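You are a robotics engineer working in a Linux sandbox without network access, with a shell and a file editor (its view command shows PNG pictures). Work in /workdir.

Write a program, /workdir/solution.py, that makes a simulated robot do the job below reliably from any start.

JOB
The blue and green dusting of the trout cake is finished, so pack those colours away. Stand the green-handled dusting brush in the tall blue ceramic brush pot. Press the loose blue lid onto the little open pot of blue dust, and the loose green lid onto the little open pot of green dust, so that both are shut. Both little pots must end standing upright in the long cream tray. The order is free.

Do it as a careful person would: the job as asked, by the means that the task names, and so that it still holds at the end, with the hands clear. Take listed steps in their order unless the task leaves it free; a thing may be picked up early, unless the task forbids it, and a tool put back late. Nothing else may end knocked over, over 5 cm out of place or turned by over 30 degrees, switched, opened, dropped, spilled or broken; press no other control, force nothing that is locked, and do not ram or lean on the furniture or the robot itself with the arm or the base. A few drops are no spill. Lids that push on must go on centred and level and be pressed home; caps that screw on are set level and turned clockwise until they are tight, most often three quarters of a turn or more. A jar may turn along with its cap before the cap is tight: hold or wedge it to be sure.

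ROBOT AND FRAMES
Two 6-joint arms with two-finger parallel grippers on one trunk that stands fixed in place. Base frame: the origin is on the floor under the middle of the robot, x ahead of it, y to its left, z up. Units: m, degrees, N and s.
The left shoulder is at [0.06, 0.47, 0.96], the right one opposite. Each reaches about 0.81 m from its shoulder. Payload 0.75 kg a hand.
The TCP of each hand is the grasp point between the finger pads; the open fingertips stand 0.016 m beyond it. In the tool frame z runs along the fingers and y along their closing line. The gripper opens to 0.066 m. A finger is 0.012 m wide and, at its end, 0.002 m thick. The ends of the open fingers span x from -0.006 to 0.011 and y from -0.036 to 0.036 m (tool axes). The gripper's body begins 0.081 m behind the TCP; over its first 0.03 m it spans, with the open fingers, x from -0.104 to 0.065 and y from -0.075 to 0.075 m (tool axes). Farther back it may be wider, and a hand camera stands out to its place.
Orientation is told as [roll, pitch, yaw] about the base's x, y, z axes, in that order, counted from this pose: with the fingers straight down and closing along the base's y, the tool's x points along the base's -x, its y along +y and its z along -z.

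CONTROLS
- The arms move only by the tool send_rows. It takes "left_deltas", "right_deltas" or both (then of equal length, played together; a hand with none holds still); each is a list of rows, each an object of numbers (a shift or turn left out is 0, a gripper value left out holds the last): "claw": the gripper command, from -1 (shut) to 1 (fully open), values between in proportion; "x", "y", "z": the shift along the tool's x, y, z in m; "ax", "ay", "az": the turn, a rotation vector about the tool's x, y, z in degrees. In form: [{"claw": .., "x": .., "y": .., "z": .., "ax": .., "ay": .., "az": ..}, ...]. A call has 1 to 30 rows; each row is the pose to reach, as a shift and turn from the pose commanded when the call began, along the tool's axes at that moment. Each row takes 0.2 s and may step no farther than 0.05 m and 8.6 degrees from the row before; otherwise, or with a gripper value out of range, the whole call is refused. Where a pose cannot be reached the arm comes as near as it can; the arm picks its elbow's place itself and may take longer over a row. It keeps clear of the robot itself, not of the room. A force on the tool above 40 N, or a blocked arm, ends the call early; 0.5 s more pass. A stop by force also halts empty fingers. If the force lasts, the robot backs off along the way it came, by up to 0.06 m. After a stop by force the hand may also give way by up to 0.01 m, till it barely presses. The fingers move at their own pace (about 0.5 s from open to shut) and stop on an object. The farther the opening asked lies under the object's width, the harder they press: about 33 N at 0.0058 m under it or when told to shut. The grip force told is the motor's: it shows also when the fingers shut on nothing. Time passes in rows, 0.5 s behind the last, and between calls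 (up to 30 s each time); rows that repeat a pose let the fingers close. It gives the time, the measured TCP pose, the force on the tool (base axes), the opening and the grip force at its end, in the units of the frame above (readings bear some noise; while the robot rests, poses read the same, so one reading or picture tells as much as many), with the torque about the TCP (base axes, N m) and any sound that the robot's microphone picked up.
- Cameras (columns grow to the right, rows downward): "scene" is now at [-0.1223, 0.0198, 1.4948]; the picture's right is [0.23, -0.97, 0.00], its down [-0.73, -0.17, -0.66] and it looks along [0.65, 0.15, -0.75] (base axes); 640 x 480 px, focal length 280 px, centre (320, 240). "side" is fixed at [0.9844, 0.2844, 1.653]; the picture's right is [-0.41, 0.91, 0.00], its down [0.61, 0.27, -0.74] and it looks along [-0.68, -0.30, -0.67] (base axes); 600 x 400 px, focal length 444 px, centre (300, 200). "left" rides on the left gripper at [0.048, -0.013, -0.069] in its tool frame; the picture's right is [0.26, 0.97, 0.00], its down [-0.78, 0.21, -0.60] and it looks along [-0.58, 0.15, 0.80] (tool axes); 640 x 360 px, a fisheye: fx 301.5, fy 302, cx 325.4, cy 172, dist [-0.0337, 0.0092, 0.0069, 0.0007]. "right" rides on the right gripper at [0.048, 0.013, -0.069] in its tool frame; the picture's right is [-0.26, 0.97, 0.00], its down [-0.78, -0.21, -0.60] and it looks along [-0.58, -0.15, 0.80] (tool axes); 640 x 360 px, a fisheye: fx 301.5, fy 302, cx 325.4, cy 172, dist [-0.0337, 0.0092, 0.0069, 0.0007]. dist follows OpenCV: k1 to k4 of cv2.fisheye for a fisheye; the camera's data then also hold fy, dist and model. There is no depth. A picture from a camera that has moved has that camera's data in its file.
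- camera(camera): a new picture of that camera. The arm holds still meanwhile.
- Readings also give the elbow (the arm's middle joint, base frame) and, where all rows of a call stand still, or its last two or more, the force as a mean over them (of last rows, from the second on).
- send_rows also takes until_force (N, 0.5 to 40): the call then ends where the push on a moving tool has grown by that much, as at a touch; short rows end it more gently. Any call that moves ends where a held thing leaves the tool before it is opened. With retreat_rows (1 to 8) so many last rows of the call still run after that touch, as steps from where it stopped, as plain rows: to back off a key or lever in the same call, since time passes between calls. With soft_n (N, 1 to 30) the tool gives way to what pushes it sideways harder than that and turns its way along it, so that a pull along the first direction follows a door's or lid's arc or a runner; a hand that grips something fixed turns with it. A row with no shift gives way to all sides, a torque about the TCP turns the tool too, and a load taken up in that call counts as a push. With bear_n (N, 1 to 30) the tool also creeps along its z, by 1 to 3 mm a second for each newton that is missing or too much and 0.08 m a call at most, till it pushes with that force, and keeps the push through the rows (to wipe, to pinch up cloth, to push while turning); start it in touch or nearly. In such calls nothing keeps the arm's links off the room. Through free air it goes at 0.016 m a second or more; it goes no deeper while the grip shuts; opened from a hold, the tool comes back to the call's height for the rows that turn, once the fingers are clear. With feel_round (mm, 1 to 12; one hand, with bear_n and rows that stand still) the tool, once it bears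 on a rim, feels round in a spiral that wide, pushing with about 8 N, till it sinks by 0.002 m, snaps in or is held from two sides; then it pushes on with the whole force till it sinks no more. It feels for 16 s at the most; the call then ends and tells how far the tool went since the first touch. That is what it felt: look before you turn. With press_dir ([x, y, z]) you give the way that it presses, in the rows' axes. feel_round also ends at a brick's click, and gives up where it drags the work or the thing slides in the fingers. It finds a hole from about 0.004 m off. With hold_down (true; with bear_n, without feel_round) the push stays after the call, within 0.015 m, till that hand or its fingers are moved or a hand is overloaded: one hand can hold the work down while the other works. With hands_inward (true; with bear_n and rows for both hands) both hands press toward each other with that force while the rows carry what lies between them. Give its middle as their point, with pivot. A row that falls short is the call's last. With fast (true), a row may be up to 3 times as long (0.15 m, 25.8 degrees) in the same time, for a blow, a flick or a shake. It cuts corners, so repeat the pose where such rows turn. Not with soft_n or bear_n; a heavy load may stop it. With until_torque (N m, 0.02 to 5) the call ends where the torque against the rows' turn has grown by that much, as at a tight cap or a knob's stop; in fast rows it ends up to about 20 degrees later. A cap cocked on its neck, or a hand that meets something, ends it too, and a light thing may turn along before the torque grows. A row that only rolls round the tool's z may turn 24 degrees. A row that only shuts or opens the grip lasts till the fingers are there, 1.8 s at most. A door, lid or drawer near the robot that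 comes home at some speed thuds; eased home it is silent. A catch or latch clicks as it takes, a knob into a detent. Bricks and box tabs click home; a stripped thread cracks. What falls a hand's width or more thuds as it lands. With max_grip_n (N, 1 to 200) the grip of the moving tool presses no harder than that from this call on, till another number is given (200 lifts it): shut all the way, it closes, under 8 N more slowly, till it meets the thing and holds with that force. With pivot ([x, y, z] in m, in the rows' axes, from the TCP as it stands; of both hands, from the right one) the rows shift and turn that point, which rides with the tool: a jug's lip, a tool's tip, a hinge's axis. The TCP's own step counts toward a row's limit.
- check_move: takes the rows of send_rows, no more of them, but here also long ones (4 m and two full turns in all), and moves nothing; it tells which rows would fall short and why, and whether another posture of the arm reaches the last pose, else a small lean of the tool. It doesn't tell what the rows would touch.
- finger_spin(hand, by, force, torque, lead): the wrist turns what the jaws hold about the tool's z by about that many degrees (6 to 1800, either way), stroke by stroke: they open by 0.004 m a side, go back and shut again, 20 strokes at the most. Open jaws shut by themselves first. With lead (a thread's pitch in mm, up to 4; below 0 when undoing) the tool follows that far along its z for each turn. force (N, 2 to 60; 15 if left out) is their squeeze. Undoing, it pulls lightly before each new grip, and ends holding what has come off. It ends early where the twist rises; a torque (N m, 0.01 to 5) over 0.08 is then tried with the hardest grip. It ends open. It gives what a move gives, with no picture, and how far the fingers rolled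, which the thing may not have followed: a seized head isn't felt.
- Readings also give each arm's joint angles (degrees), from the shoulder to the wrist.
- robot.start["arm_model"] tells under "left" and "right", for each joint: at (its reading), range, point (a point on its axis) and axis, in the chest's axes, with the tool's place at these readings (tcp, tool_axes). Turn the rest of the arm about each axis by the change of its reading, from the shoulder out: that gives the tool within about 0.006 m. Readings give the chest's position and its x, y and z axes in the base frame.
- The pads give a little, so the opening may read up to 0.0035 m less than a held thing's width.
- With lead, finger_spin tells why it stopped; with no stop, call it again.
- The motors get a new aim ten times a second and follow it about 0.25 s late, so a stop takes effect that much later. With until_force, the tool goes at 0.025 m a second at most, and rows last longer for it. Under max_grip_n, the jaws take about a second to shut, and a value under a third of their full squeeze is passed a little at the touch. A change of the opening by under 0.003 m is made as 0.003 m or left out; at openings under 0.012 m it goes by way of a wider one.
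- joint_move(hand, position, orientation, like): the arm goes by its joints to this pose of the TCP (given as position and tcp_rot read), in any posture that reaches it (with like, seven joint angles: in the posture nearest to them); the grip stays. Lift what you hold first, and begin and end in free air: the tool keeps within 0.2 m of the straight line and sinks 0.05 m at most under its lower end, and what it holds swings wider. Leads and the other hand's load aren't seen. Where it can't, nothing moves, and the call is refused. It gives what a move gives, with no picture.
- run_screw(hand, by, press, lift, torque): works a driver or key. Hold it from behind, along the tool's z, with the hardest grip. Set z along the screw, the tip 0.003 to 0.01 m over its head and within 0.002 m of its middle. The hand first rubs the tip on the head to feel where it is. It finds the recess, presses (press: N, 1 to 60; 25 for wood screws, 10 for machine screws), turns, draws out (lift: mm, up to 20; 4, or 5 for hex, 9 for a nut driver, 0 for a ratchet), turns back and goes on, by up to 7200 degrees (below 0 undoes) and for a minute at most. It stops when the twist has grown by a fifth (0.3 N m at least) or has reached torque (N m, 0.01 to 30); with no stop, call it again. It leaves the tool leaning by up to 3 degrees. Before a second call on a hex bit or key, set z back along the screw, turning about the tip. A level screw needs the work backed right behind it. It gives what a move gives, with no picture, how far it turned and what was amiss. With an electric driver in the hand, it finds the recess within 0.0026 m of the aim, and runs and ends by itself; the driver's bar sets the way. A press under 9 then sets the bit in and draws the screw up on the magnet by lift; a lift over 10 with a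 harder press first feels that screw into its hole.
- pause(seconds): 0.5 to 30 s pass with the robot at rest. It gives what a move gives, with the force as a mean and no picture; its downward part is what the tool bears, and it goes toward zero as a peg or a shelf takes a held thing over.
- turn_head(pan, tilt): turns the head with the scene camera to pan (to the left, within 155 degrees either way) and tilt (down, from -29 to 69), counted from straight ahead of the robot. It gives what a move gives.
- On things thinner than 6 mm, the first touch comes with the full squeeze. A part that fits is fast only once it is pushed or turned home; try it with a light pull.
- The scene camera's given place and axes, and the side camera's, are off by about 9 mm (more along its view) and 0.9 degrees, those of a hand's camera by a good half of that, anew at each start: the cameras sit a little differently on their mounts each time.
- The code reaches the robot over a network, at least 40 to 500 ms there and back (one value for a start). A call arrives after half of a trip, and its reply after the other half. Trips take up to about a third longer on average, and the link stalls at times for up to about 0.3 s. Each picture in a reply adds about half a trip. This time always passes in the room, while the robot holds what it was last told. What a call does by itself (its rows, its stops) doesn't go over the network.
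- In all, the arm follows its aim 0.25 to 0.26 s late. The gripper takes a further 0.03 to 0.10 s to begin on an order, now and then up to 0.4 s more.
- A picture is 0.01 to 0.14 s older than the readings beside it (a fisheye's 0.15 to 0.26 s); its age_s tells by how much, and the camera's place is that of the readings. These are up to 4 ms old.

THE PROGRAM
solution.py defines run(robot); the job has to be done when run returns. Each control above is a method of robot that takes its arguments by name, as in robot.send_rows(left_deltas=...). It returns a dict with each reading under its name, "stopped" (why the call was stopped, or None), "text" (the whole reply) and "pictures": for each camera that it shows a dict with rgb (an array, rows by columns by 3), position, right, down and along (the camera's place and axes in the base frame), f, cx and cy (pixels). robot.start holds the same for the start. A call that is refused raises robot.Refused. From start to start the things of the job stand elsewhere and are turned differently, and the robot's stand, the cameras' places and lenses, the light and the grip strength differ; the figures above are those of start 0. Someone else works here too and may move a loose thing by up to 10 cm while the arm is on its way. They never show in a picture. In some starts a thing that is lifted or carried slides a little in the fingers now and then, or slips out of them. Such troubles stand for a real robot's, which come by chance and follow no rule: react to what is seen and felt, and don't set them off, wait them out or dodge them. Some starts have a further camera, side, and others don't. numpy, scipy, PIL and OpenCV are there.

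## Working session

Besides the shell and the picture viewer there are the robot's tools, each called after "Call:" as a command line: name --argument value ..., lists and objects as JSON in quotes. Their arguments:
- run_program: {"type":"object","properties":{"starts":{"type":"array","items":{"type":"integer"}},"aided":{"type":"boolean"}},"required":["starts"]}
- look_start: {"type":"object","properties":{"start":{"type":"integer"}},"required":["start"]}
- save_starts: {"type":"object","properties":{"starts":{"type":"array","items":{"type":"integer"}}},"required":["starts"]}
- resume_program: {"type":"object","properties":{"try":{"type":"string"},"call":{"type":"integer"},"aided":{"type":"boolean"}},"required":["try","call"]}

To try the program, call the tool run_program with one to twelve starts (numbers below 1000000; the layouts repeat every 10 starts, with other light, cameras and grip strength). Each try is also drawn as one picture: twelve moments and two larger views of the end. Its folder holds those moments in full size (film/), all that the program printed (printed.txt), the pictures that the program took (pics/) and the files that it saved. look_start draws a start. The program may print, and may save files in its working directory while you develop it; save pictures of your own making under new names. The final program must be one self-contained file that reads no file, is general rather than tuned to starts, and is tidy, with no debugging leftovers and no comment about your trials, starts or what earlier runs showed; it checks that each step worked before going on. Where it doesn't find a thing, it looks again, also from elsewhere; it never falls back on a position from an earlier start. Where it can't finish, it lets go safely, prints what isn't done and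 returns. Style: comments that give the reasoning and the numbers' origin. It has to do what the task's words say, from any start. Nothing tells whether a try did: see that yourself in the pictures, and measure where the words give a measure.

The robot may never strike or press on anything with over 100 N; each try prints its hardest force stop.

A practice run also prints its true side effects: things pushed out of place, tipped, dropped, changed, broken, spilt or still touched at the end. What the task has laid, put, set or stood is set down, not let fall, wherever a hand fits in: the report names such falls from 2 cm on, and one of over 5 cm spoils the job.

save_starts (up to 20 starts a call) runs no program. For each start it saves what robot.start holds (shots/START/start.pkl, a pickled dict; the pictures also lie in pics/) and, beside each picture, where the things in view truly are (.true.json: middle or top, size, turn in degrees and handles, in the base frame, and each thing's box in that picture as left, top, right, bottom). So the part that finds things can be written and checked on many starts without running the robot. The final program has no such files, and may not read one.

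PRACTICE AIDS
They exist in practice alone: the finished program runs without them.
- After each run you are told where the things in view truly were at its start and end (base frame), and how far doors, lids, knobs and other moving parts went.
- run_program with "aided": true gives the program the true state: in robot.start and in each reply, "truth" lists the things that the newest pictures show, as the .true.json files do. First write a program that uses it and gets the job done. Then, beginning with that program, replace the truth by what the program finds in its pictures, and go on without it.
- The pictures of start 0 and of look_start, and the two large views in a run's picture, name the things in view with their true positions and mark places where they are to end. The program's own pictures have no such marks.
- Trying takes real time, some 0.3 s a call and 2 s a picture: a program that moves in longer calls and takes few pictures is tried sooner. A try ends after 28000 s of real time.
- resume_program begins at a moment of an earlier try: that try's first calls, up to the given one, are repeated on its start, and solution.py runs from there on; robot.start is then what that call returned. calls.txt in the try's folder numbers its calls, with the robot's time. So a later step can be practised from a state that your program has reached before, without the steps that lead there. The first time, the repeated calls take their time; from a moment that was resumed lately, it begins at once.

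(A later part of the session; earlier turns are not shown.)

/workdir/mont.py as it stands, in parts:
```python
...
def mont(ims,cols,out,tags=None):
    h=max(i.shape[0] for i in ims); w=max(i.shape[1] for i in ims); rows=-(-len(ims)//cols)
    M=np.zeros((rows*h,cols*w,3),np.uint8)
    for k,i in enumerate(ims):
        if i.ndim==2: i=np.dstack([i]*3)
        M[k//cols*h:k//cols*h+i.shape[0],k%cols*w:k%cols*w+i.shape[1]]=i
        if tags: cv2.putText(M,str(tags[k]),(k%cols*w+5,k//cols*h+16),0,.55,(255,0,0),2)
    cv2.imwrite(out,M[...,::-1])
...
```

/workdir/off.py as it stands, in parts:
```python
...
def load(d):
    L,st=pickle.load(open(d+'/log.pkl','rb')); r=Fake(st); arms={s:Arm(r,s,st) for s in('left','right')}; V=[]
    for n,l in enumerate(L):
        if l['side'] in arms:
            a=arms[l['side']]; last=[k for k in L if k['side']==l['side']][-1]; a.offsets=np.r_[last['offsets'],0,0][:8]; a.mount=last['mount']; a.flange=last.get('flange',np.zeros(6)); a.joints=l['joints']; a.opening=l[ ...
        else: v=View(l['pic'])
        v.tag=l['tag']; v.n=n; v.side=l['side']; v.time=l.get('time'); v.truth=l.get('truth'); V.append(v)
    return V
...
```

```bash
cd /workdir && grep -E '^(board|tray|  known|plan|   touch|set|     TRUE lid|top)' runs/026_start48/dev.txt | head -34 | cut -c1-140; cat > k8.py <<'E'
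from h3 import *
ims=[]
for s,ns in ((37,(79,88)),(48,(102,)),(32,(76,))):
    V=load(f'runs/026_start{s}')
    for n in ns:
        for v in V[n:n+3]: ims.append(np.ascontiguousarray(v.rgb[::-1,::-1]))
mont(ims,3,'pics/m.png')
E
python3 k8.py; grep -E '^(tray|  known)' runs/026_start37/dev.txt | head -9
```

```text
top 0.8928200717389723 left [ 0.  -0.  -0.4 -1.2 -1.7  1.3  0.1  0. ] [-2.6  0.8  3.1 -0.5  0.2 -0.4]
board [638.0, 384.0, 940.8] 110.0 0.46
board [637.0, 387.0, 940.8] 109.625 0.34
tray [624.0, 96.0, 906.8] 157.5 0.49 view 6
   touch [2.1, -0.9, 0.1] 3.0
     TRUE lid-pot [0.0, 0.0, 15.0] 0 pot [0.57, 0.238, 0.953] 0 0.5
     TRUE lid-pot [0.4, -0.9, 15.0] 0 pot [0.57, 0.238, 0.953] 0 0.5
board [638.0, 386.7, 940.8] 110.375 0.17
tray [609.1, 101.4, 906.8] 158.5 0.41 view 32
  known [624.1, 95.4, 906.8] 158.0 0.41
plan [612.8, 67.6, 895.8] [-1.4, 6.5] [42]
   touch [1.5, -2.9, 18.9] 3.0
board [642.3, 389.1, 940.8] 110.0 0.17
tray [607.6, 100.5, 906.8] 159.0 0.42 view 40
  known [625.6, 97.5, 906.8] 156.5 0.4
plan [653.9, 72.2, 895.8] [-2.6, 24.5] [46]
   touch [0.9, -0.2, 3.4] 3.0
set t 298.7 [0.9, 0.4, 3.3] D [-0.0, -0.4, -0.2, -0.2, 0.0, 0.2] F [6.0, -4.0, 6.0] w 0.0322 32.8
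     TRUE lid-pot [0.0, 0.0, 14.0] 1 pot [0.644, 0.068, 0.91] 1 0.6
   touch [0.9, -0.8, 0.6] 3.0
     TRUE lid-pot [0.0, 0.0, 15.0] 0 pot [0.599, 0.148, 0.953] 0 0.7
     TRUE lid-pot [0.9, 0.5, 15.0] 0 pot [0.599, 0.148, 0.953] 0 0.7
board [639.0, 388.1, 940.8] 110.375 0.18
tray [605.7, 99.1, 906.8] 160.0 0.33 view 74
  known [623.7, 96.1, 906.8] 157.5 0.31
plan [612.2, 68.4, 895.8] [-1.4, 6.5] [42]
   touch [0.6, 0.3, 2.8] 3.0
set t 421.2 [0.3, 0.6, 2.8] D [-0.0, -0.3, -0.4, -0.2, -0.0, 0.1] F [-20.0, 11.0, 1.0] w 0.0322 32.6
     TRUE lid-pot [0.0, 0.0, 14.0] 1 pot [0.603, 0.064, 0.909] 1 0.7
plan brush (np.float64(0.04765342585549077), (1, 30))
   touch [0.1, -0.2, 1.2] 3.0
plan brush (np.float64(0.04765342585549077), (1, 30))
board [639.6, 387.2, 940.8] 110.375 0.19
tray [607.2, 98.3, 906.8] 160.0 0.3 view 99
tray [675.0, 189.0, 924.7] 13.0 0.49 view 6
tray [657.2, 185.8, 924.7] 12.5 0.45 view 32
  known [675.2, 188.8, 924.7] 13.0 0.38
tray [657.4, 185.9, 924.7] 13.0 0.38 view 54
  known [675.4, 188.9, 924.7] 13.0 0.32
tray [696.9, 246.1, 924.7] 102.0 0.31 view 79
  known [675.9, 189.1, 924.7] 13.0 0.25
tray [692.6, 243.3, 924.7] 104.5 0.29 view 85
  known [692.6, 243.3, 924.7] 104.5 0.29
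```

View /workdir/pics/m.png

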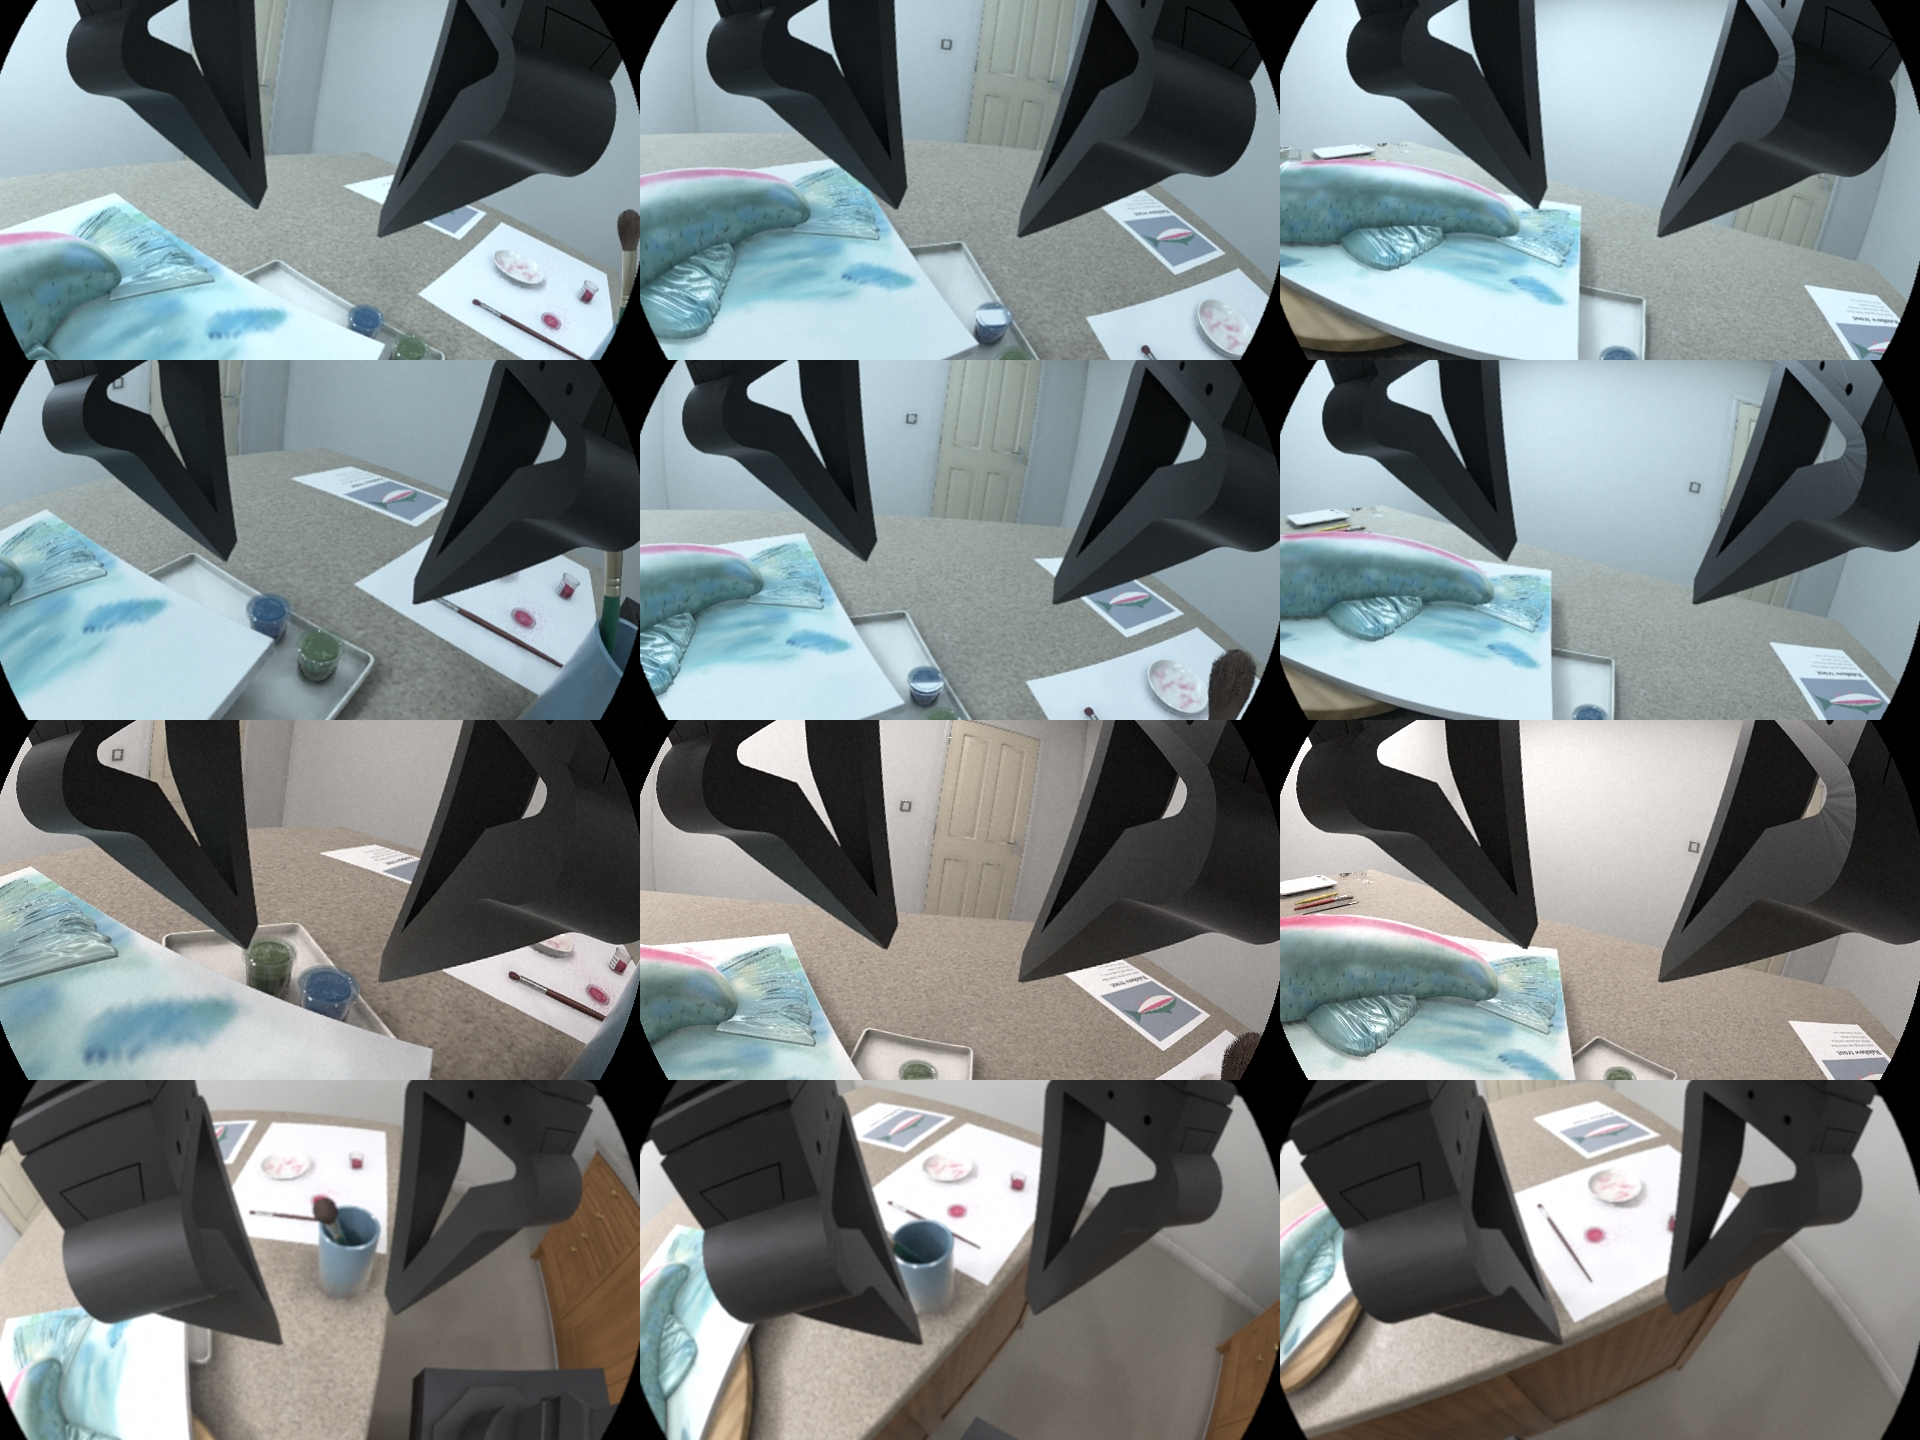

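```bash
cd /workdir && ls && wc -l src/*.py && cat mk ed.py
```

```text
__pycache__
ba.py
ba0.pkl
ba2.pkl
ba2.py
ba4.pkl
c1.py
c2.py
c3.py
c4.py
cam.py
dev.py
e1.py
e2.py
e3.py
e4.py
e5.py
e6.py
e7.py
e8.py
ed.py
ex.py
exp.py
fing.py
h1.py
h2.py
h3.py
h4.py
h5.py
j1.py
k1.py
k2.py
k3.py
k4.py
k5.py
k6.py
k7.py
k8.py
kin.py
lib0.py
mk
mont.py
mounts.pkl
off.py
p1.py
p2.py
pics
plot.py
runs
sc.py
shots
solution.py
src
start0
t1.py
t2.py
t3.py
t4.py
t5.py
t6.py
t7.py
t8.py
t9.py
tr.py
tray.pkl
v1.py
  144 src/a_head.py
  278 src/b_arm.py
  157 src/c_calib.py
  116 src/d_small.py
  144 src/e_big.py
  282 src/f_bench.py
  431 src/g_job.py
 1552 total
#!/bin/bash
# ./mk [exp.py] : dev build ; ./mk final : clean build (drops lines that end in #dev)
cd /workdir
if [ "$1" = final ]; then cat src/*.py | grep -v '#dev$' > solution.py; else cat src/*.py $1 dev.py > solution.py; fi
python3 -m py_compile solution.py && wc -l solution.py
def sub(f,*pairs):
    f=__import__('glob').glob('/workdir/src/'+f+'_*.py')[0] if len(f)==1 else f
    s=open(f).read()
    for a,b in zip(pairs[::2],pairs[1::2]):
        if isinstance(a,tuple):
            i=s.index(a[0]); j=s.index(a[1],i) if a[1] else len(s); s=s[:i]+b+s[j:]
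        else:
            assert s.count(a)==1,(f,a,s.count(a)); s=s.replace(a,b)
    open(f,'w').write(s)
```

```bash
cd /workdir && cat src/a_head.py src/b_arm.py
```

```text
"""Pack away the blue and green cake dust: lids on, pots into the tray, brush into its pot."""
import collections
import copy
import itertools

import cv2
import numpy as np
from scipy import ndimage
from scipy.optimize import least_squares
from scipy.spatial.transform import Rotation as Rot

UP = np.array([0.0, 0.0, 1.0])
TOP_GUESS = 0.90          # a kitchen worktop's height; the hand's camera measures it properly


class Trouble(Exception):
    """A step did not work out; the caller looks again and decides what to do."""


class OutOfReach(Trouble):
    """This arm can't do the step as things stand; the other one may."""


def unit(v):
    return v / (np.linalg.norm(v, axis=-1, keepdims=True) + 1e-12)


def heading(degrees):
    return np.array([np.cos(np.radians(degrees)), np.sin(np.radians(degrees)), 0.0])


def bearing(v):
    return np.degrees(np.arctan2(v[1], v[0]))


def wrapped(degrees, period=360):
    return (degrees + period / 2) % period - period / 2


def apart(a, b):
    """Distance as seen from above."""
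    return np.linalg.norm((np.asarray(a) - b)[..., :2], axis=-1)


def at_height(p, z):
    return np.array([p[0], p[1], z])


def turn(axis, degrees):
    return Rot.from_rotvec(unit(np.asarray(axis, float)) * np.radians(degrees)).as_matrix()


def ring(n):
    """n level unit vectors, evenly round the compass."""
    return np.array([heading(a) for a in np.arange(n) * 360.0 / n])


def square_grid(centre, half, step):
    """Level grid of points round centre, indexed [x, y]."""
    t = np.arange(-round(half / step), round(half / step) + 1) * step
    return centre + np.stack(np.meshgrid(t, t, [0.0], indexing="ij"), -1)[:, :, 0]


def tamed(residuals):
    """Residuals (in sigmas) whose pull fades beyond about two sigmas, so outliers do no harm."""
    return residuals / np.sqrt(1 + residuals ** 2 / 4)


FINGERS_DOWN = np.diag([-1.0, 1.0, -1.0])


def hand_axes(yaw, lean):
    """Tool axes with a level closing line and the fingers leaning forward, towards yaw."""
    return turn(UP, yaw) @ turn([0, 1, 0], -lean) @ FINGERS_DOWN


# ---------------------------------------------------------------------------- pictures

class View:
    """A picture with the place and the axes (columns: right, down, along) of its camera."""

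    def __init__(self, picture):
        self.rgb = np.asarray(picture["rgb"])
        self.focal = np.array([picture["f"], picture.get("fy", picture["f"])])
        self.middle = np.array([picture["cx"], picture["cy"]])
        self.dist = np.r_[picture["dist"][::-1], 1.0] if picture.get("model") == "fisheye" else None
        self.place = np.array(picture["position"], float)
        self.axes = Rot.from_matrix(np.transpose([picture[k] for k in ("right", "down", "along")])).as_matrix()
        self.clear = np.ones(self.rgb.shape[:2], np.float32)  # 0 where the hand hides the room
        self.joints = self.opening = None
        # Logarithms make contrasts and colour differences independent of the exposure.
        self.log = np.log(cv2.GaussianBlur(self.rgb.astype(np.float32), (0, 0), 0.7) + 8)

    def project(self, points):
        x = (np.asarray(points) - self.place) @ self.axes
        if self.dist is None:
            return self.middle + self.focal * x[..., :2] / np.maximum(x[..., 2:], 1e-6)
        r = np.linalg.norm(x[..., :2], axis=-1, keepdims=True) + 1e-12
        angle = np.arctan2(r, x[..., 2:])
        return self.middle + self.focal * x[..., :2] / r * angle * np.polyval(self.dist, angle ** 2)

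    def own_rays(self, pixels):
        """Unit rays through pixels, in the camera's axes."""
        x = (np.asarray(pixels, float) - self.middle) / self.focal
        r = np.linalg.norm(x, axis=-1, keepdims=True) + 1e-12
        angle = np.arctan(r)
        if self.dist is not None:
            for _ in range(8):
                angle = r / np.polyval(self.dist, angle ** 2)
        return np.concatenate([x / r * np.sin(angle), np.cos(angle)], -1)

    def rays(self, pixels):
        return self.own_rays(pixels) @ self.axes.T

    def on_level(self, pixels, z):
        d = self.rays(pixels)
        return self.place + d * (z - self.place[2]) / np.minimum(d[..., 2:], -1e-3)

    def sees(self, points):
        return sample(self.clear, self.project(points), cv2.BORDER_CONSTANT) > 0.99


def head_view(robot):
    return View(robot.camera(camera="scene")["pictures"]["scene"])


def sample(image, pixels, border=cv2.BORDER_REPLICATE):
    """Bilinear values of an image at an array of (column, row)."""
    flat = np.clip(pixels, -9, 9999).reshape(-1, 2).astype(np.float32)
    padded = np.pad(flat, ((0, -len(flat) % 256), (0, 0))).reshape(-1, 256, 2)  # remap wants a 2-D map
    values = cv2.remap(image, padded, None, cv2.INTER_LINEAR, borderMode=border)
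    return values.reshape((-1,) + image.shape[2:])[:len(flat)].reshape(np.shape(pixels)[:-1] + image.shape[2:])


def rising_edges(image, pixels, normals, reach):
    """Where, within reach px along each normal, the image rises most; and by how much in 2 px."""
    t = np.arange(-reach - 1, reach + 1.01, 0.25)
    profile = sample(image, pixels[:, None] + normals[:, None] * t[:, None])
    rise, t = profile[:, 8:] - profile[:, :-8], t[4:-4]
    most = rise.max(1, keepdims=True)
    weight = np.clip(rise - most / 2, 0, None) * (abs(t - t[rise.argmax(1), None]) < 2)
    return pixels + normals * (weight @ t / (weight.sum(1) + 1e-9))[:, None], most[:, 0]


# ---------------------------------------------------------------------------- the arm

MOVING = [0, 1, 3, 4, 5, 6]             # the third of the seven joints that are read is locked
SHOULDER, ELBOW = 1, 2
OPEN = 0.066
TIP = np.array([0.0065, 0.0, 0.0163])   # from the TCP to the fingers' corner that is lowest when they lean
WRIST_TO_TIP, REACH = 0.216, 0.81
# A nearly straight arm turns joint friction into a force reading close to the 40 N stop.
LEAST_ELBOW = np.radians(40)
STIFFNESS = np.array([200, 265, 420, 60, 75, 60])  # N m a radian, from how far each motor yields


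def shares(steps, radians):
    """Parts of a way, in at least so many steps of at most 6 degrees, slowing towards its end."""
    count = int(max(steps, np.degrees(radians) / 6)) + 1
    return np.r_[np.arange(1, count), count - 0.4, count - 0.1, count] / count


def poised(axes):
    """The axes with which to wait over a pose: tilted by 3 degrees.

    Small corrections stick and slip by millimetres. From there every joint has some way
    to slide, and one steady descent ends within half a millimetre.
    """
    return turn(np.cross(axes[:, 1], UP) - axes[:, 1], 3.2) @ axes


class Arm:
    """Drives the fingertips to true poses, in spite of joint offsets, sag and friction."""

    def __init__(self, robot, side, readings):
        self.robot, self.side = robot, side
        self.camera_side = -1 if side == "left" else 1  # along the tool's y
        model = robot.start["arm_model"][side]
        chest = np.array(robot.start["chest position"])
        self.home = np.radians(model["at"])[MOVING]
        self.limits = np.radians(model["range"])[MOVING] + np.radians([3, -3])
        self.limits[ELBOW, 0] = LEAST_ELBOW
        self.pivots = np.array(model["point"])[MOVING] + chest
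        self.hinges = unit(np.array(model["axis"])[MOVING])
        self.home_tcp = np.array(model["tcp"]) + chest
        self.home_axes = Rot.from_matrix(np.transpose(model["tool_axes"])).as_matrix()
        self.shoulder = self.pivots[SHOULDER]
        self.offsets = np.zeros(8)      # true joint angles minus the read ones; the hand's tilts on the wrist
        self.mount = np.zeros(6)        # the camera's shift (mm) and turn (degrees) on its mount
        self.learnt = np.zeros((2, 6))  # corrections to lead(), for falling and rising angles
        self.ways = np.ones(6, int)     # 1 where a joint's angle last rose, 0 where it fell
        self.snapped = False
        self.read(readings)
        self.aim = self.joints.copy()
        self.aim_known = False

    # Kinematics

    def chain(self, joints):
        """TCP, tool axes and the TCP's Jacobian at these joint angles."""
        axes, shift, pivots, hinges = np.eye(3), np.zeros(3), [], []
        turns = Rot.from_rotvec(self.hinges * (joints - self.home)[:, None]).as_matrix()
        for pivot, hinge, rotation in zip(self.pivots, self.hinges, turns):
            pivots.append(axes @ pivot + shift)
            hinges.append(axes @ hinge)
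            shift = shift + axes @ (pivot - rotation @ pivot)
            axes = axes @ rotation
        tcp = axes @ self.home_tcp + shift
        return tcp, axes @ self.home_axes, np.c_[np.cross(hinges, tcp - np.array(pivots)), hinges].T

    def true_pose(self, joints):
        """The same for the fingertips, where they truly are at these readings."""
        tcp, axes, jacobian = self.chain(joints + self.offsets[:6])
        jacobian[:3] += np.cross(jacobian[3:].T, axes @ TIP).T
        return tcp + axes @ TIP, axes @ Rot.from_rotvec([*self.offsets[6:], 0]).as_matrix(), jacobian

    def solve(self, tip, axes, near=None):
        """Readings that put the fingertips at this pose, or None if it is out of reach."""
        if np.linalg.norm(tip - axes[:, 2] * WRIST_TO_TIP - self.shoulder) > 0.6:  # both links: 0.606 m
            return None
        if near is None:
            # Elbow up and wrist bent down, facing the goal.
            swing = np.radians(self.towards(tip) - self.towards(self.home_tcp)) * self.hinges[0, 2]
            roll = wrapped(bearing(axes[:, 1]) - 90 - self.towards(tip))
            near = np.r_[self.home[0] + swing, np.radians([15, 80, 0, 70, roll])]
        joints = near.copy()
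        for _ in range(40):
            at, at_axes, jacobian = self.true_pose(joints)
            miss = np.r_[tip - at, Rot.from_matrix(axes @ at_axes.T).as_rotvec()]
            if abs(miss).max() < 1e-5:
                inside = np.all((joints > self.limits[:, 0]) & (joints < self.limits[:, 1]))
                return joints if inside and joints[4] > np.radians(12) else None  # straight wrist: singular
            step = np.linalg.solve(jacobian.T @ jacobian + 1e-6 * np.eye(6), jacobian.T @ miss)
            joints += step * min(1.0, 0.5 / abs(step).max())
        return None

    def towards(self, point):
        return bearing(point - self.shoulder)

    def raised(self, joints, height):
        """The hand works at the shoulder's height, so that joint alone lifts it, and always can."""
        return joints - np.eye(6)[SHOULDER] * height / apart(self.chain(joints)[0], self.shoulder)

    def swing(self, start, goal, step):
        """Joint angles on the direct way between two postures."""
        length = np.linalg.norm(self.chain(goal)[0] - self.chain(start)[0])
        return [start + (goal - start) * share for share in shares(length / step, abs(goal - start).max())]

    # Readings

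    def read(self, reply):
        """Blend the joint angles (told to 0.1 degrees) with the pose (told to 0.1 mm)."""
        told = {key[len(self.side) + 1:]: value for key, value in reply.items() if key.startswith(self.side + "_")}
        joints = np.radians(told["joint angles"])[MOVING]
        tcp, axes, jacobian = self.chain(joints)
        read_axes = Rot.from_euler("xyz", told["tcp_rot"], degrees=True).as_matrix() @ FINGERS_DOWN
        miss = np.r_[told["position"] - tcp, Rot.from_matrix(read_axes @ axes.T).as_rotvec()]
        weight = np.repeat([np.radians(0.1) / 0.0003, 1.0], 3)
        self.joints = joints + np.linalg.lstsq(np.r_[jacobian * weight[:, None], np.eye(6)],
                                               np.r_[miss * weight, np.zeros(6)], rcond=None)[0]
        self.opening = told["gripper_width"]
        self.force = np.array(told.get("mean force", told["force"]))
        self.reply = reply
        self.snapped |= "snap" in reply.get("text", "")

    @property
    def tip(self):
        return self.true_pose(self.joints)[0]

    @property
    def axes(self):
        return self.true_pose(self.joints)[1]

    # Moving

    def lead(self, joints, ways):
        """How far each motor's aim must lie from an angle for the joint to slide just up to it.

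        The degrees are aim minus reading at rest, for either way of turning. The shoulder's
        grow with the lever (m) of the hand's weight, which acts 0.13 m behind the TCP.
        """
        tcp, axes, _ = self.chain(joints)
        lever = apart(tcp - 0.13 * axes[:, 2], self.shoulder)
        table = np.radians([[-0.12, -0.05 - 5.1 * lever, -0.93, -0.2, -0.35, -0.2],
                            [0.17, 0.25 - 0.9 * lever, 0.05, 0.2, 0.25, 0.2]])
        return (table + self.learnt)[ways, np.arange(6)]

    def send(self, aims, **options):
        """Play motor aims as rows, split where a step would pass a row's 0.05 m or 8.6 degrees."""
        steps = []
        for aim in aims:
            last = steps[-1] if steps else self.aim
            (a, a_axes, _), (b, b_axes, _) = self.chain(last), self.chain(aim)
            angle = np.degrees(Rot.from_matrix(a_axes.T @ b_axes).magnitude())
            steps += list(np.linspace(last, aim, int(max(np.linalg.norm(b - a) / 0.04, angle / 7.5)) + 2)[1:])
        for first in range(0, len(steps), 30):
            tcp, axes, _ = self.chain(self.aim)
            rows = []
            for aim in steps[first:first + 30]:
                to, to_axes, _ = self.chain(aim)
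                delta = np.r_[(to - tcp) @ axes, Rot.from_matrix(axes.T @ to_axes).as_rotvec(degrees=True)]
                rows.append(dict(zip(("x", "y", "z", "ax", "ay", "az"), delta.tolist())))
            self.read(self.robot.send_rows(**{self.side + "_deltas": rows}, **options))
            self.aim = aim
            if self.reply["stopped"]:
                self.lose_aim()
                raise Trouble(f"the {self.side} arm was stopped: {self.reply['stopped']}")

    def lose_aim(self):
        """The robot has changed its aim by itself; guess it until it can be set again."""
        self.aim, self.aim_known = self.joints.copy(), False

    def set_aim(self):
        """Rows are relative to an aim that is never told; joint_move sets it outright (free air only)."""
        aim = self.joints + (self.lead(self.joints, 0) + self.lead(self.joints, 1)) / 2
        tcp, axes, _ = self.chain(aim)
        angles = Rot.from_matrix(axes @ FINGERS_DOWN).as_euler("xyz", degrees=True)
        try:
            self.read(self.robot.joint_move(hand=self.side, position=tcp.tolist(), orientation=angles.tolist(),
                                            like=np.insert(np.degrees(aim), 2, 0.0).tolist()))
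        except self.robot.Refused:
            return
        self.aim, self.aim_known = aim, not self.reply["stopped"]

    def follow(self, path, learn):
        """Run through joint angles, each motor leading in the way that its joint has to turn."""
        aims, anchor, aim, start = [], self.joints.copy(), self.aim, self.joints
        for joints in path:
            moves = abs(joints - anchor) > np.radians(0.03)
            self.ways = np.where(moves, joints > anchor, self.ways)
            anchor = np.where(moves, joints, anchor)
            aim = np.where(moves, joints + self.lead(joints, self.ways), aim)
            aims.append(aim)
        self.send(aims + [aim] * 2)  # the hand's pictures are 0.25 s old, so it must have rested that long
        # Joints stick and slip by some tenths of a degree, so only part of each miss is learnt.
        turned = abs(anchor - start) > np.radians(0.1)
        miss = np.clip(anchor - self.joints, -0.015, 0.015)
        self.learnt[self.ways, np.arange(6)] += 0.35 * miss * turned * (learn and self.aim_known)
        self.learnt = np.clip(self.learnt, -0.018, 0.018)

    def line(self, tip, axes, step):
        """Joint angles along the straight way to a pose; None if out of reach."""
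        joints = self.joints
        at, at_axes, _ = self.true_pose(joints)
        swing = Rot.from_matrix(axes @ at_axes.T).as_rotvec()
        path = []
        for share in shares(np.linalg.norm(tip - at) / step, np.linalg.norm(swing)):
            joints = self.solve(at + (tip - at) * share, Rot.from_rotvec(swing * share).as_matrix() @ at_axes, joints)
            if joints is None:
                return None
            path.append(joints)
        return path

    def move(self, tip, axes, step=0.02, learn=True):
        """Go to a pose: in a straight line, or by the joints where the line leaves the arm's reach."""
        path = self.line(tip, axes, step)
        if path is None:
            goal = self.solve(tip, axes)
            if goal is None:
                raise Trouble(f"{np.round(tip, 3)} is out of the {self.side} arm's reach")
            path = self.swing(self.joints, goal, step)
        self.follow(path, learn)

    def rise_to(self, z):
        if self.tip[2] < z:
            self.follow(self.swing(self.joints, self.raised(self.joints, z - self.tip[2]), 0.01), False)

    def descend(self, tip, axes, beyond=0.0):
        """The arm is soft (about 1 N a mm), so an aim some mm beyond a surface makes a light touch."""
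        self.move(tip - UP * beyond, axes, 0.005, learn=not beyond)

    def touch_down(self, tip, axes):
        """Descend to a pose and on, until the hand stays farther behind its aim than friction explains."""
        for beyond in (0.003, 0.0055, 0.008, 0.0105):
            self.descend(tip, axes, beyond)
            print('   touch', mm(self.tip - tip), mm(beyond)) #dev
            if self.tip[2] - tip[2] > 0.009:
                raise Trouble("the hand came down on something that was not there before")
            if self.tip[2] - tip[2] + beyond > 0.0024:
                return self.push(self.joints, 1)  # ease off, so that the fingertips can slide shut
        raise Trouble("there is no surface where one was seen")

    def push(self, joints, newtons):
        """Push straight down from these joint angles: each motor takes just its share of the load."""
        slack = (self.lead(joints, 0) + self.lead(joints, 1)) / 2
        slack[SHOULDER] = self.lead(joints, 1)[SHOULDER]
        aim = joints + slack - self.true_pose(joints)[2][2] * newtons / STIFFNESS
        self.send(list(np.linspace(self.aim, aim, 6)[1:]) + [aim] * 2)

    def grip(self, opening, force=200):
        row = {"claw": float(np.clip(2 * opening / OPEN - 1, -1, 1))}
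        self.read(self.robot.send_rows(**{self.side + "_deltas": [row] * 3}, max_grip_n=force))

    # The hand's camera

    def camera_on_tool(self, mount):
        """The camera's axes and place in the tool frame: as the data sheet has them, plus mount."""
        s = self.camera_side
        told = [[-0.256 * s, 0.9667, 0.0], [-0.7757, -0.2054 * s, -0.5967], [-0.5769, -0.1527 * s, 0.8024]]
        axes = Rot.from_rotvec(mount[3:], degrees=True) * Rot.from_matrix(np.transpose(told))
        return axes.as_matrix(), np.array([0.0474, 0.01285 * s, -0.0688]) + mount[:3] / 1000

    def locate(self, view):
        """Give a picture the camera's pose at the joint readings that go with it."""
        tip, axes, _ = self.true_pose(view.joints)
        camera_axes, place = self.camera_on_tool(self.mount)
        view.axes, view.place = axes @ camera_axes, tip + axes @ (place - TIP)
        return view

    def carried(self, view):
        """An earlier picture as if it were taken now, which is true of what the hand holds."""
        view = copy.copy(view)
        view.joints = self.joints
        return self.locate(view)

    def look(self):
        view = View(self.robot.camera(camera=self.side)["pictures"][self.side])
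        view.joints, view.opening = self.joints, self.opening
        mask_fingers(self, view)
        return self.locate(view)
```

```bash
cd /workdir && cat src/f_bench.py
```

```text
# ---------------------------------------------------------------------------- what one arm knows of the bench

# Poses round the little pots from which the arm is calibrated: m ahead, left and over the
# worktop, then yaw and lean. They differ in every joint, so that each offset shows.
SURVEY = [(-0.20, 0.00, 0.26, 0, 0), (-0.26, 0.05, 0.28, -10, -8), (-0.16, 0.10, 0.22, -30, 10),
          (-0.13, 0.06, 0.19, -20, 22), (-0.16, 0.00, 0.19, 0, 30), (-0.13, -0.07, 0.19, 25, 22),
          (-0.18, -0.12, 0.22, 35, 5), (-0.26, -0.06, 0.19, 10, 20), (-0.17, 0.00, 0.19, 0, 0)]
PARKED = np.array([0.24, 0.0, 0.2])  # from the shoulder: clear of the bench and out of the head's view


def hand_points(opening, camera_side):
    """Points on the hand, from the fingertips in tool axes, as measured in the head's pictures of it."""
    fingers = [(x, y, -back) for back in np.arange(0, 0.05, 0.008)
               for x, y in ((-0.009 - 0.36 * back, 0.002), (-0.004, 0.002 + 0.3 * back),
                            (0.001 + 0.2 * back, 0.002 + 0.44 * back), (0.001 + 0.2 * back, 0))]
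    fingers += itertools.product((-0.036, 0.024), (0.008, 0.029), [-0.07])
    rail = itertools.product((-0.032, 0.019), np.linspace(-0.078, 0.078, 9), (-0.091, -0.117))
    camera = [(x, y * camera_side, z) for x, z in ((0.059, -0.102), (0.046, -0.089)) for y in (0.002, 0.028)]
    bracket = itertools.product((-0.07, -0.11), (-0.026, 0.026), (-0.11, -0.16))
    wrist = [spoke * 0.048 - UP * back for spoke in ring(8) for back in (0.17, 0.22)]
    return np.array([(x, side * (opening / 2 + y), z) for x, y, z in fingers for side in (-1, 1)]
                    + [*rail, *camera, *bracket, *wrist])


class Small:
    """A lid or a little pot: how it looks, and where its foot was last seen."""

    def __init__(self, colour, kind, foot):
        self.colour, self.foot, self.seen = colour, foot, False
        self.become(kind)

    def become(self, kind):
        self.kind = kind
        self.scores, self.outline, self.radius, self.height = {
            "lid": (lid_scores, LID_OUTLINE, LID_RADIUS, LID_HEIGHT),
            "open pot": (pot_scores, POT_OUTLINE, POT_RADIUS, POT_HEIGHT),
            "shut pot": (shut_pot_scores, SHUT_POT_OUTLINE, LID_RADIUS, SHUT_LID + LID_HEIGHT)}[kind]

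    def fit(self, views, *start):
        return fit_outline(views, self.outline, self.colour, *start)

    def __str__(self):
        return f"the {self.colour} {self.kind}"


class Bench:
    """Where things are, as one arm's own camera sees them; and ways among them."""

    def __init__(self, arm, spot, jar, earlier):
        """spot and jar are rough places of the little pots and the jar; earlier is the last Bench, if any."""
        self.arm = arm
        self.top = TOP_GUESS
        self.board = self.tray = None
        self.brush_up = bool(earlier) and earlier.brush_up
        self.jar = Block(at_height(jar, self.top + JAR_HEIGHT), radius=JAR_RADIUS)
        self.pots = {colour: Small(colour, earlier.pots[colour].kind if earlier else "open pot", spot)
                     for colour in BLUENESS}
        self.lids = {colour: Small(colour, "lid", spot) for colour, pot in self.pots.items() if pot.kind == "open pot"}
        self.load = np.zeros((0, 3))  # points on what the hand holds, like hand_points
        self.survey(spot)

    def survey(self, spot):
        """Calibrate the arm and get a first idea of where everything is."""
        arm, ahead = self.arm, self.arm.towards(spot)
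        fingers, views = [], []
        for *place, yaw, lean in SURVEY:
            self.visit(at_height(spot, self.top) + turn(UP, ahead) @ place, ahead + yaw, lean, lean)
            if not views:
                for opening in (0.02, 0.045, OPEN):
                    arm.grip(opening)
                    fingers.append(arm.look())
            views.append(arm.look())
        views += self.overview(self.jar.top, 0.15) + self.overview((self.jar.top + spot) / 2, 0.1)
        calibrate_mount(arm, fingers + views[2::2])
        for view in views:
            mask_fingers(arm, view)
        self.top = calibrate_joints(arm, views)
        print('top', self.top, arm.side, np.degrees(arm.offsets).round(1), arm.mount.round(1)) #dev
        self.survey_views = views
        self.find_board(views, spot)
        self.sight_jar(views, 0.1)
        self.sight_tray(views, spot, 0.25)
        for thing in [*self.pots.values(), *self.lids.values()]:
            foot, score = self.spot_small(thing, views, spot, 0.2)
            if score > 0.35:
                thing.foot, thing.seen = foot, True

    # Room to move

    def blocks(self, ignored=()):
        blocks = [Block(UP * self.top, size=(4, 4)), self.jar]
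        if self.brush_up:
            blocks.append(Block(at_height(self.jar.top, self.top + BRUSH_LENGTH), radius=0.08))
        if self.board:
            # The trout's body lies along the middle of its board and is 0.08 m high.
            blocks += [self.board, Block(self.board.top + UP * 0.08, self.board.yaw, (0.18, 0), 0.06)]
        if self.tray:
            for axis, size in ((0, (0, TRAY_SIZE[1])), (1, (TRAY_SIZE[0], 0))):
                wall = self.tray.axes[:, axis] * (self.tray.half[axis] - 0.003)
                blocks += [Block(self.tray.top + side * wall, self.tray.yaw, size, 0.003) for side in (-1, 1)]
        return blocks + [Block(thing.foot + UP * thing.height, radius=thing.radius)
                         for thing in [*self.pots.values(), *self.lids.values()] if thing.seen and thing not in ignored]

    def clearance(self, poses, opening=None, ignored=()):
        """The least distance to anything else at each (tip, axes): of the hand as it is, or of an empty one this open."""
        own = hand_points(opening or self.arm.opening, self.arm.camera_side)
        own = own if opening else np.r_[own, self.load]
        points = np.array([tip + own @ axes.T for tip, axes, *_ in poses])
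        return np.min([block.distance(points) for block in self.blocks(ignored)], axis=(0, 2))

    def on_surface(self, points):
        """The points, set on the board, the tray's floor or the worktop."""
        z = self.top + (TRAY_FLOOR * (self.tray.beside(points) < 0) if self.tray else 0)
        z = np.where(self.board.beside(points) < 0, self.board.top[2], z)
        return points * [1, 1, 0] + UP * z[..., None]

    def travel(self, tip, axes):
        """Go to a pose by the lowest way that is clear, so that what slips has not far to fall."""
        arm = self.arm
        goal = arm.solve(tip, axes)
        if goal is None:
            raise Trouble(f"{np.round(tip, 3)} is out of the {arm.side} arm's reach")
        rooms = self.clearance([(arm.tip, arm.axes), (tip, axes)])
        low, high = sorted([arm.tip[2], tip[2]])
        for z in np.r_[low, high + np.arange(0, 0.2, 0.015)]:
            over_start, over_goal = arm.raised(arm.joints, max(z - arm.tip[2], 0)), arm.raised(goal, max(z - tip[2], 0))
            path = arm.swing(over_start, over_goal, 0.015)
            if self.clearance([arm.true_pose(joints) for joints in path]).min() > min(0.01, *rooms - 0.001):
                break
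        stops = [arm.joints, over_start, over_goal, goal]
        arm.follow([joints for a, b in zip(stops, stops[1:]) if (a != b).any() for joints in arm.swing(a, b, 0.025)], True)

    def clear_over(self, tip, axes, room):
        """The lowest place over tip where the hand has that much room."""
        while self.clearance([(tip, axes)])[0] < room:
            tip = tip + UP * 0.005
        return tip

    def visit(self, tip, yaw, lean, most_lean):
        """Go near a pose for a look: as high as the things below need, as leaning and near as the reach needs."""
        for _ in range(100):
            axes = hand_axes(yaw, lean)
            tip = self.clear_over(tip, axes, 0.02)
            if self.arm.solve(tip, axes) is not None:
                break
            if lean < most_lean:
                lean += 2
            else:
                easy = self.arm.shoulder + turn(UP, self.arm.towards(tip)) @ PARKED
                tip = tip + unit(at_height(easy, min(easy[2], tip[2])) - tip) * 0.01
        self.travel(tip, axes)

    def withdraw(self):
        self.visit(self.arm.shoulder + PARKED, 0, 0, 0)

    # Looking

    def overview(self, spot, half):
        """Pictures from above of all within half of a spot; the fingers hide another part in each."""
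        views = []
        for side in (-1, 0, 1):
            yaw = self.arm.towards(spot) + 25 * side
            self.visit(spot + turn(UP, yaw) @ [-0.1 - half / 2, -half / 2 * side, 0.12 + half / 2], yaw, 0, 10)
            views.append(self.arm.look())
        return views

    def close_ups(self, spot, height=0.075):
        """Three pictures from far round a spot, since the lamp glares in one direction."""
        views = []
        for aside in (-25, 5, 35):
            yaw = self.arm.towards(spot) + aside
            self.visit(spot + (UP - heading(yaw) * 2 / 3) * height, yaw, 12, 40)
            views.append(self.arm.look())
        return views

    def find_board(self, views, spot):
        """Coarsely, since its far edges may seem to lie a centimetre off. The spot lies on it."""
        grid = square_grid(at_height(spot, self.top + BOARD_HEIGHT), 0.56, 0.008)
        self.board, score = find_rectangle(views, grid, BOARD_SIZE, allowed=apart(grid, spot) < 0.33)
        print('board', mm(self.board.top), self.board.yaw, round(score, 2)) #dev
        if score < 0.15:
            raise Trouble("the cake board was not found")
        self.follow_board(views, spot)

    def follow_board(self, views, near):
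        """Its turntable turns at the lightest touch, about a point 0.05 m from its middle."""
        grid = square_grid(at_height((near + self.board.top) / 2, self.board.top[2]), 0.27, 0.003)
        board, score = find_rectangle(views, grid, BOARD_SIZE, yaws=self.board.yaw + np.arange(-12, 13, 1.5),
                                      allowed=apart(grid, self.board.top) < 0.016)
        print('board', mm(board.top), board.yaw, round(score, 2)) #dev
        if score > 0.12:
            self.board = board

    def spot_small(self, thing, views, near, half):
        grid = self.on_surface(square_grid(near, half, 0.002).reshape(-1, 3))
        free = self.jar.beside(grid) > 0.01
        for pot in self.pots.values():
            if pot.seen and pot is not thing:
                free &= apart(grid, pot.foot) > 0.02
        foot, score = search(thing.scores, views, thing.colour, grid[free])
        print('  spot', thing, half, mm(foot), round(score, 2)) #dev
        return foot, score

    def sight(self, thing, views, near, level=None):
        """Find a small thing near a place in close pictures, at a level if that is known. Tells whether it is there."""
        foot, score = self.spot_small(thing, views, near, 0.03)
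        foot, _, share = thing.fit(views, at_height(foot, level or foot[2]), 0.008, 0.0002 if level else 0.002)
        print('  fit', thing, mm(foot), round(share, 2), 'view', views[0].n) #dev
        if score > 0.35 and share > 0.55:
            thing.foot, thing.seen = foot, True
            return True
        return False

    def locate(self, thing):
        """Look closely where a small thing was last seen; if it is gone, search ever wider."""
        near = thing.foot
        for half in (0, 0.15, 0.3):
            if half:
                near, _ = self.spot_small(thing, self.overview(thing.foot, half), thing.foot, half)
            if self.sight(thing, self.close_ups(near), near):
                return
            thing.seen = False
        raise Trouble(f"{thing} was not found")

    def sight_tray(self, views, near, half):
        """Much of it lies under the board, so another place must show clearly better than the known one."""
        grid, blocks = square_grid(at_height(near, self.top + TRAY_HEIGHT), half + 0.13, 0.003), [self.board, self.jar]
        tray, score = find_rectangle(views, grid, TRAY_SIZE, True, blocks, allowed=apart(grid, near) < half)
        print('tray', mm(tray.top), tray.yaw, round(score, 2), 'view', views[0].n) #dev
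        if self.tray:
            known, its_score = find_rectangle(views, grid, TRAY_SIZE, True, blocks, self.tray.yaw + np.arange(-2, 3, 2),
                                              apart(grid, self.tray.top) < 0.007)
            print('  known', mm(known.top), known.yaw, round(its_score, 2)) #dev
            if 1.2 * its_score > score:
                tray, score = known, 1.5 * its_score
        if score > 0.25:
            self.tray = tray
        return score > 0.25

    def tray_floor(self):
        """Places on the tray's floor that the board does not overhang, and the room round a pot at each."""
        places = square_grid(np.zeros(3), 0.1, 0.006).reshape(-1, 3) @ self.tray.axes.T
        places = places + at_height(self.tray.top, self.top + TRAY_FLOOR)
        rooms = np.minimum(-self.tray.beside(places) - 0.004, self.board.beside(places) - 0.002) - LID_RADIUS
        if rooms.max() < 0.002:
            raise Trouble("the board covers the tray")
        return places[rooms >= 0.002], rooms[rooms >= 0.002]

    def locate_tray(self):
        """Returns the pictures that show it."""
        near = self.tray_floor()[0].mean(0) if self.tray else self.pots["blue"].foot
        views = self.close_ups(near, 0.17)
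        for half in (0.18, 0.3):
            self.follow_board(views, near)
            if self.sight_tray(views, near, half):
                return views
            views = views + self.overview(near, half)
        raise Trouble("the tray was not found")

    def spot_jar(self, views, half):
        """The jar's foot, or None if it does not show within half of where it was."""
        foot, _ = search(jar_scores, views, None, square_grid(at_height(self.jar.top, self.top), half, 0.005))
        grid = square_grid(foot, 0.012, 0.001).reshape(-1, 3)
        scores = rate(jar_scores, views, None, grid)
        print('jar', mm(grid[scores >= 0.85 * scores.max()].mean(0)), round(scores.max(), 2), 'view', views[0].n) #dev
        return grid[scores >= 0.85 * scores.max()].mean(0) if scores.max() > 0.25 else None  # the peak is flat

    def sight_jar(self, views, half):
        foot = self.spot_jar(views, half)
        if foot is not None:
            self.jar.top = foot + UP * JAR_HEIGHT
        return foot is not None

    def locate_jar(self):
        """Returns the pictures that show it."""
        for half in (0.15, 0.35):
            views = self.overview(self.jar.top - UP * JAR_HEIGHT / 2, half)
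            if self.sight_jar(views, half):
                return views
        raise Trouble("the brush pot was not found")
```

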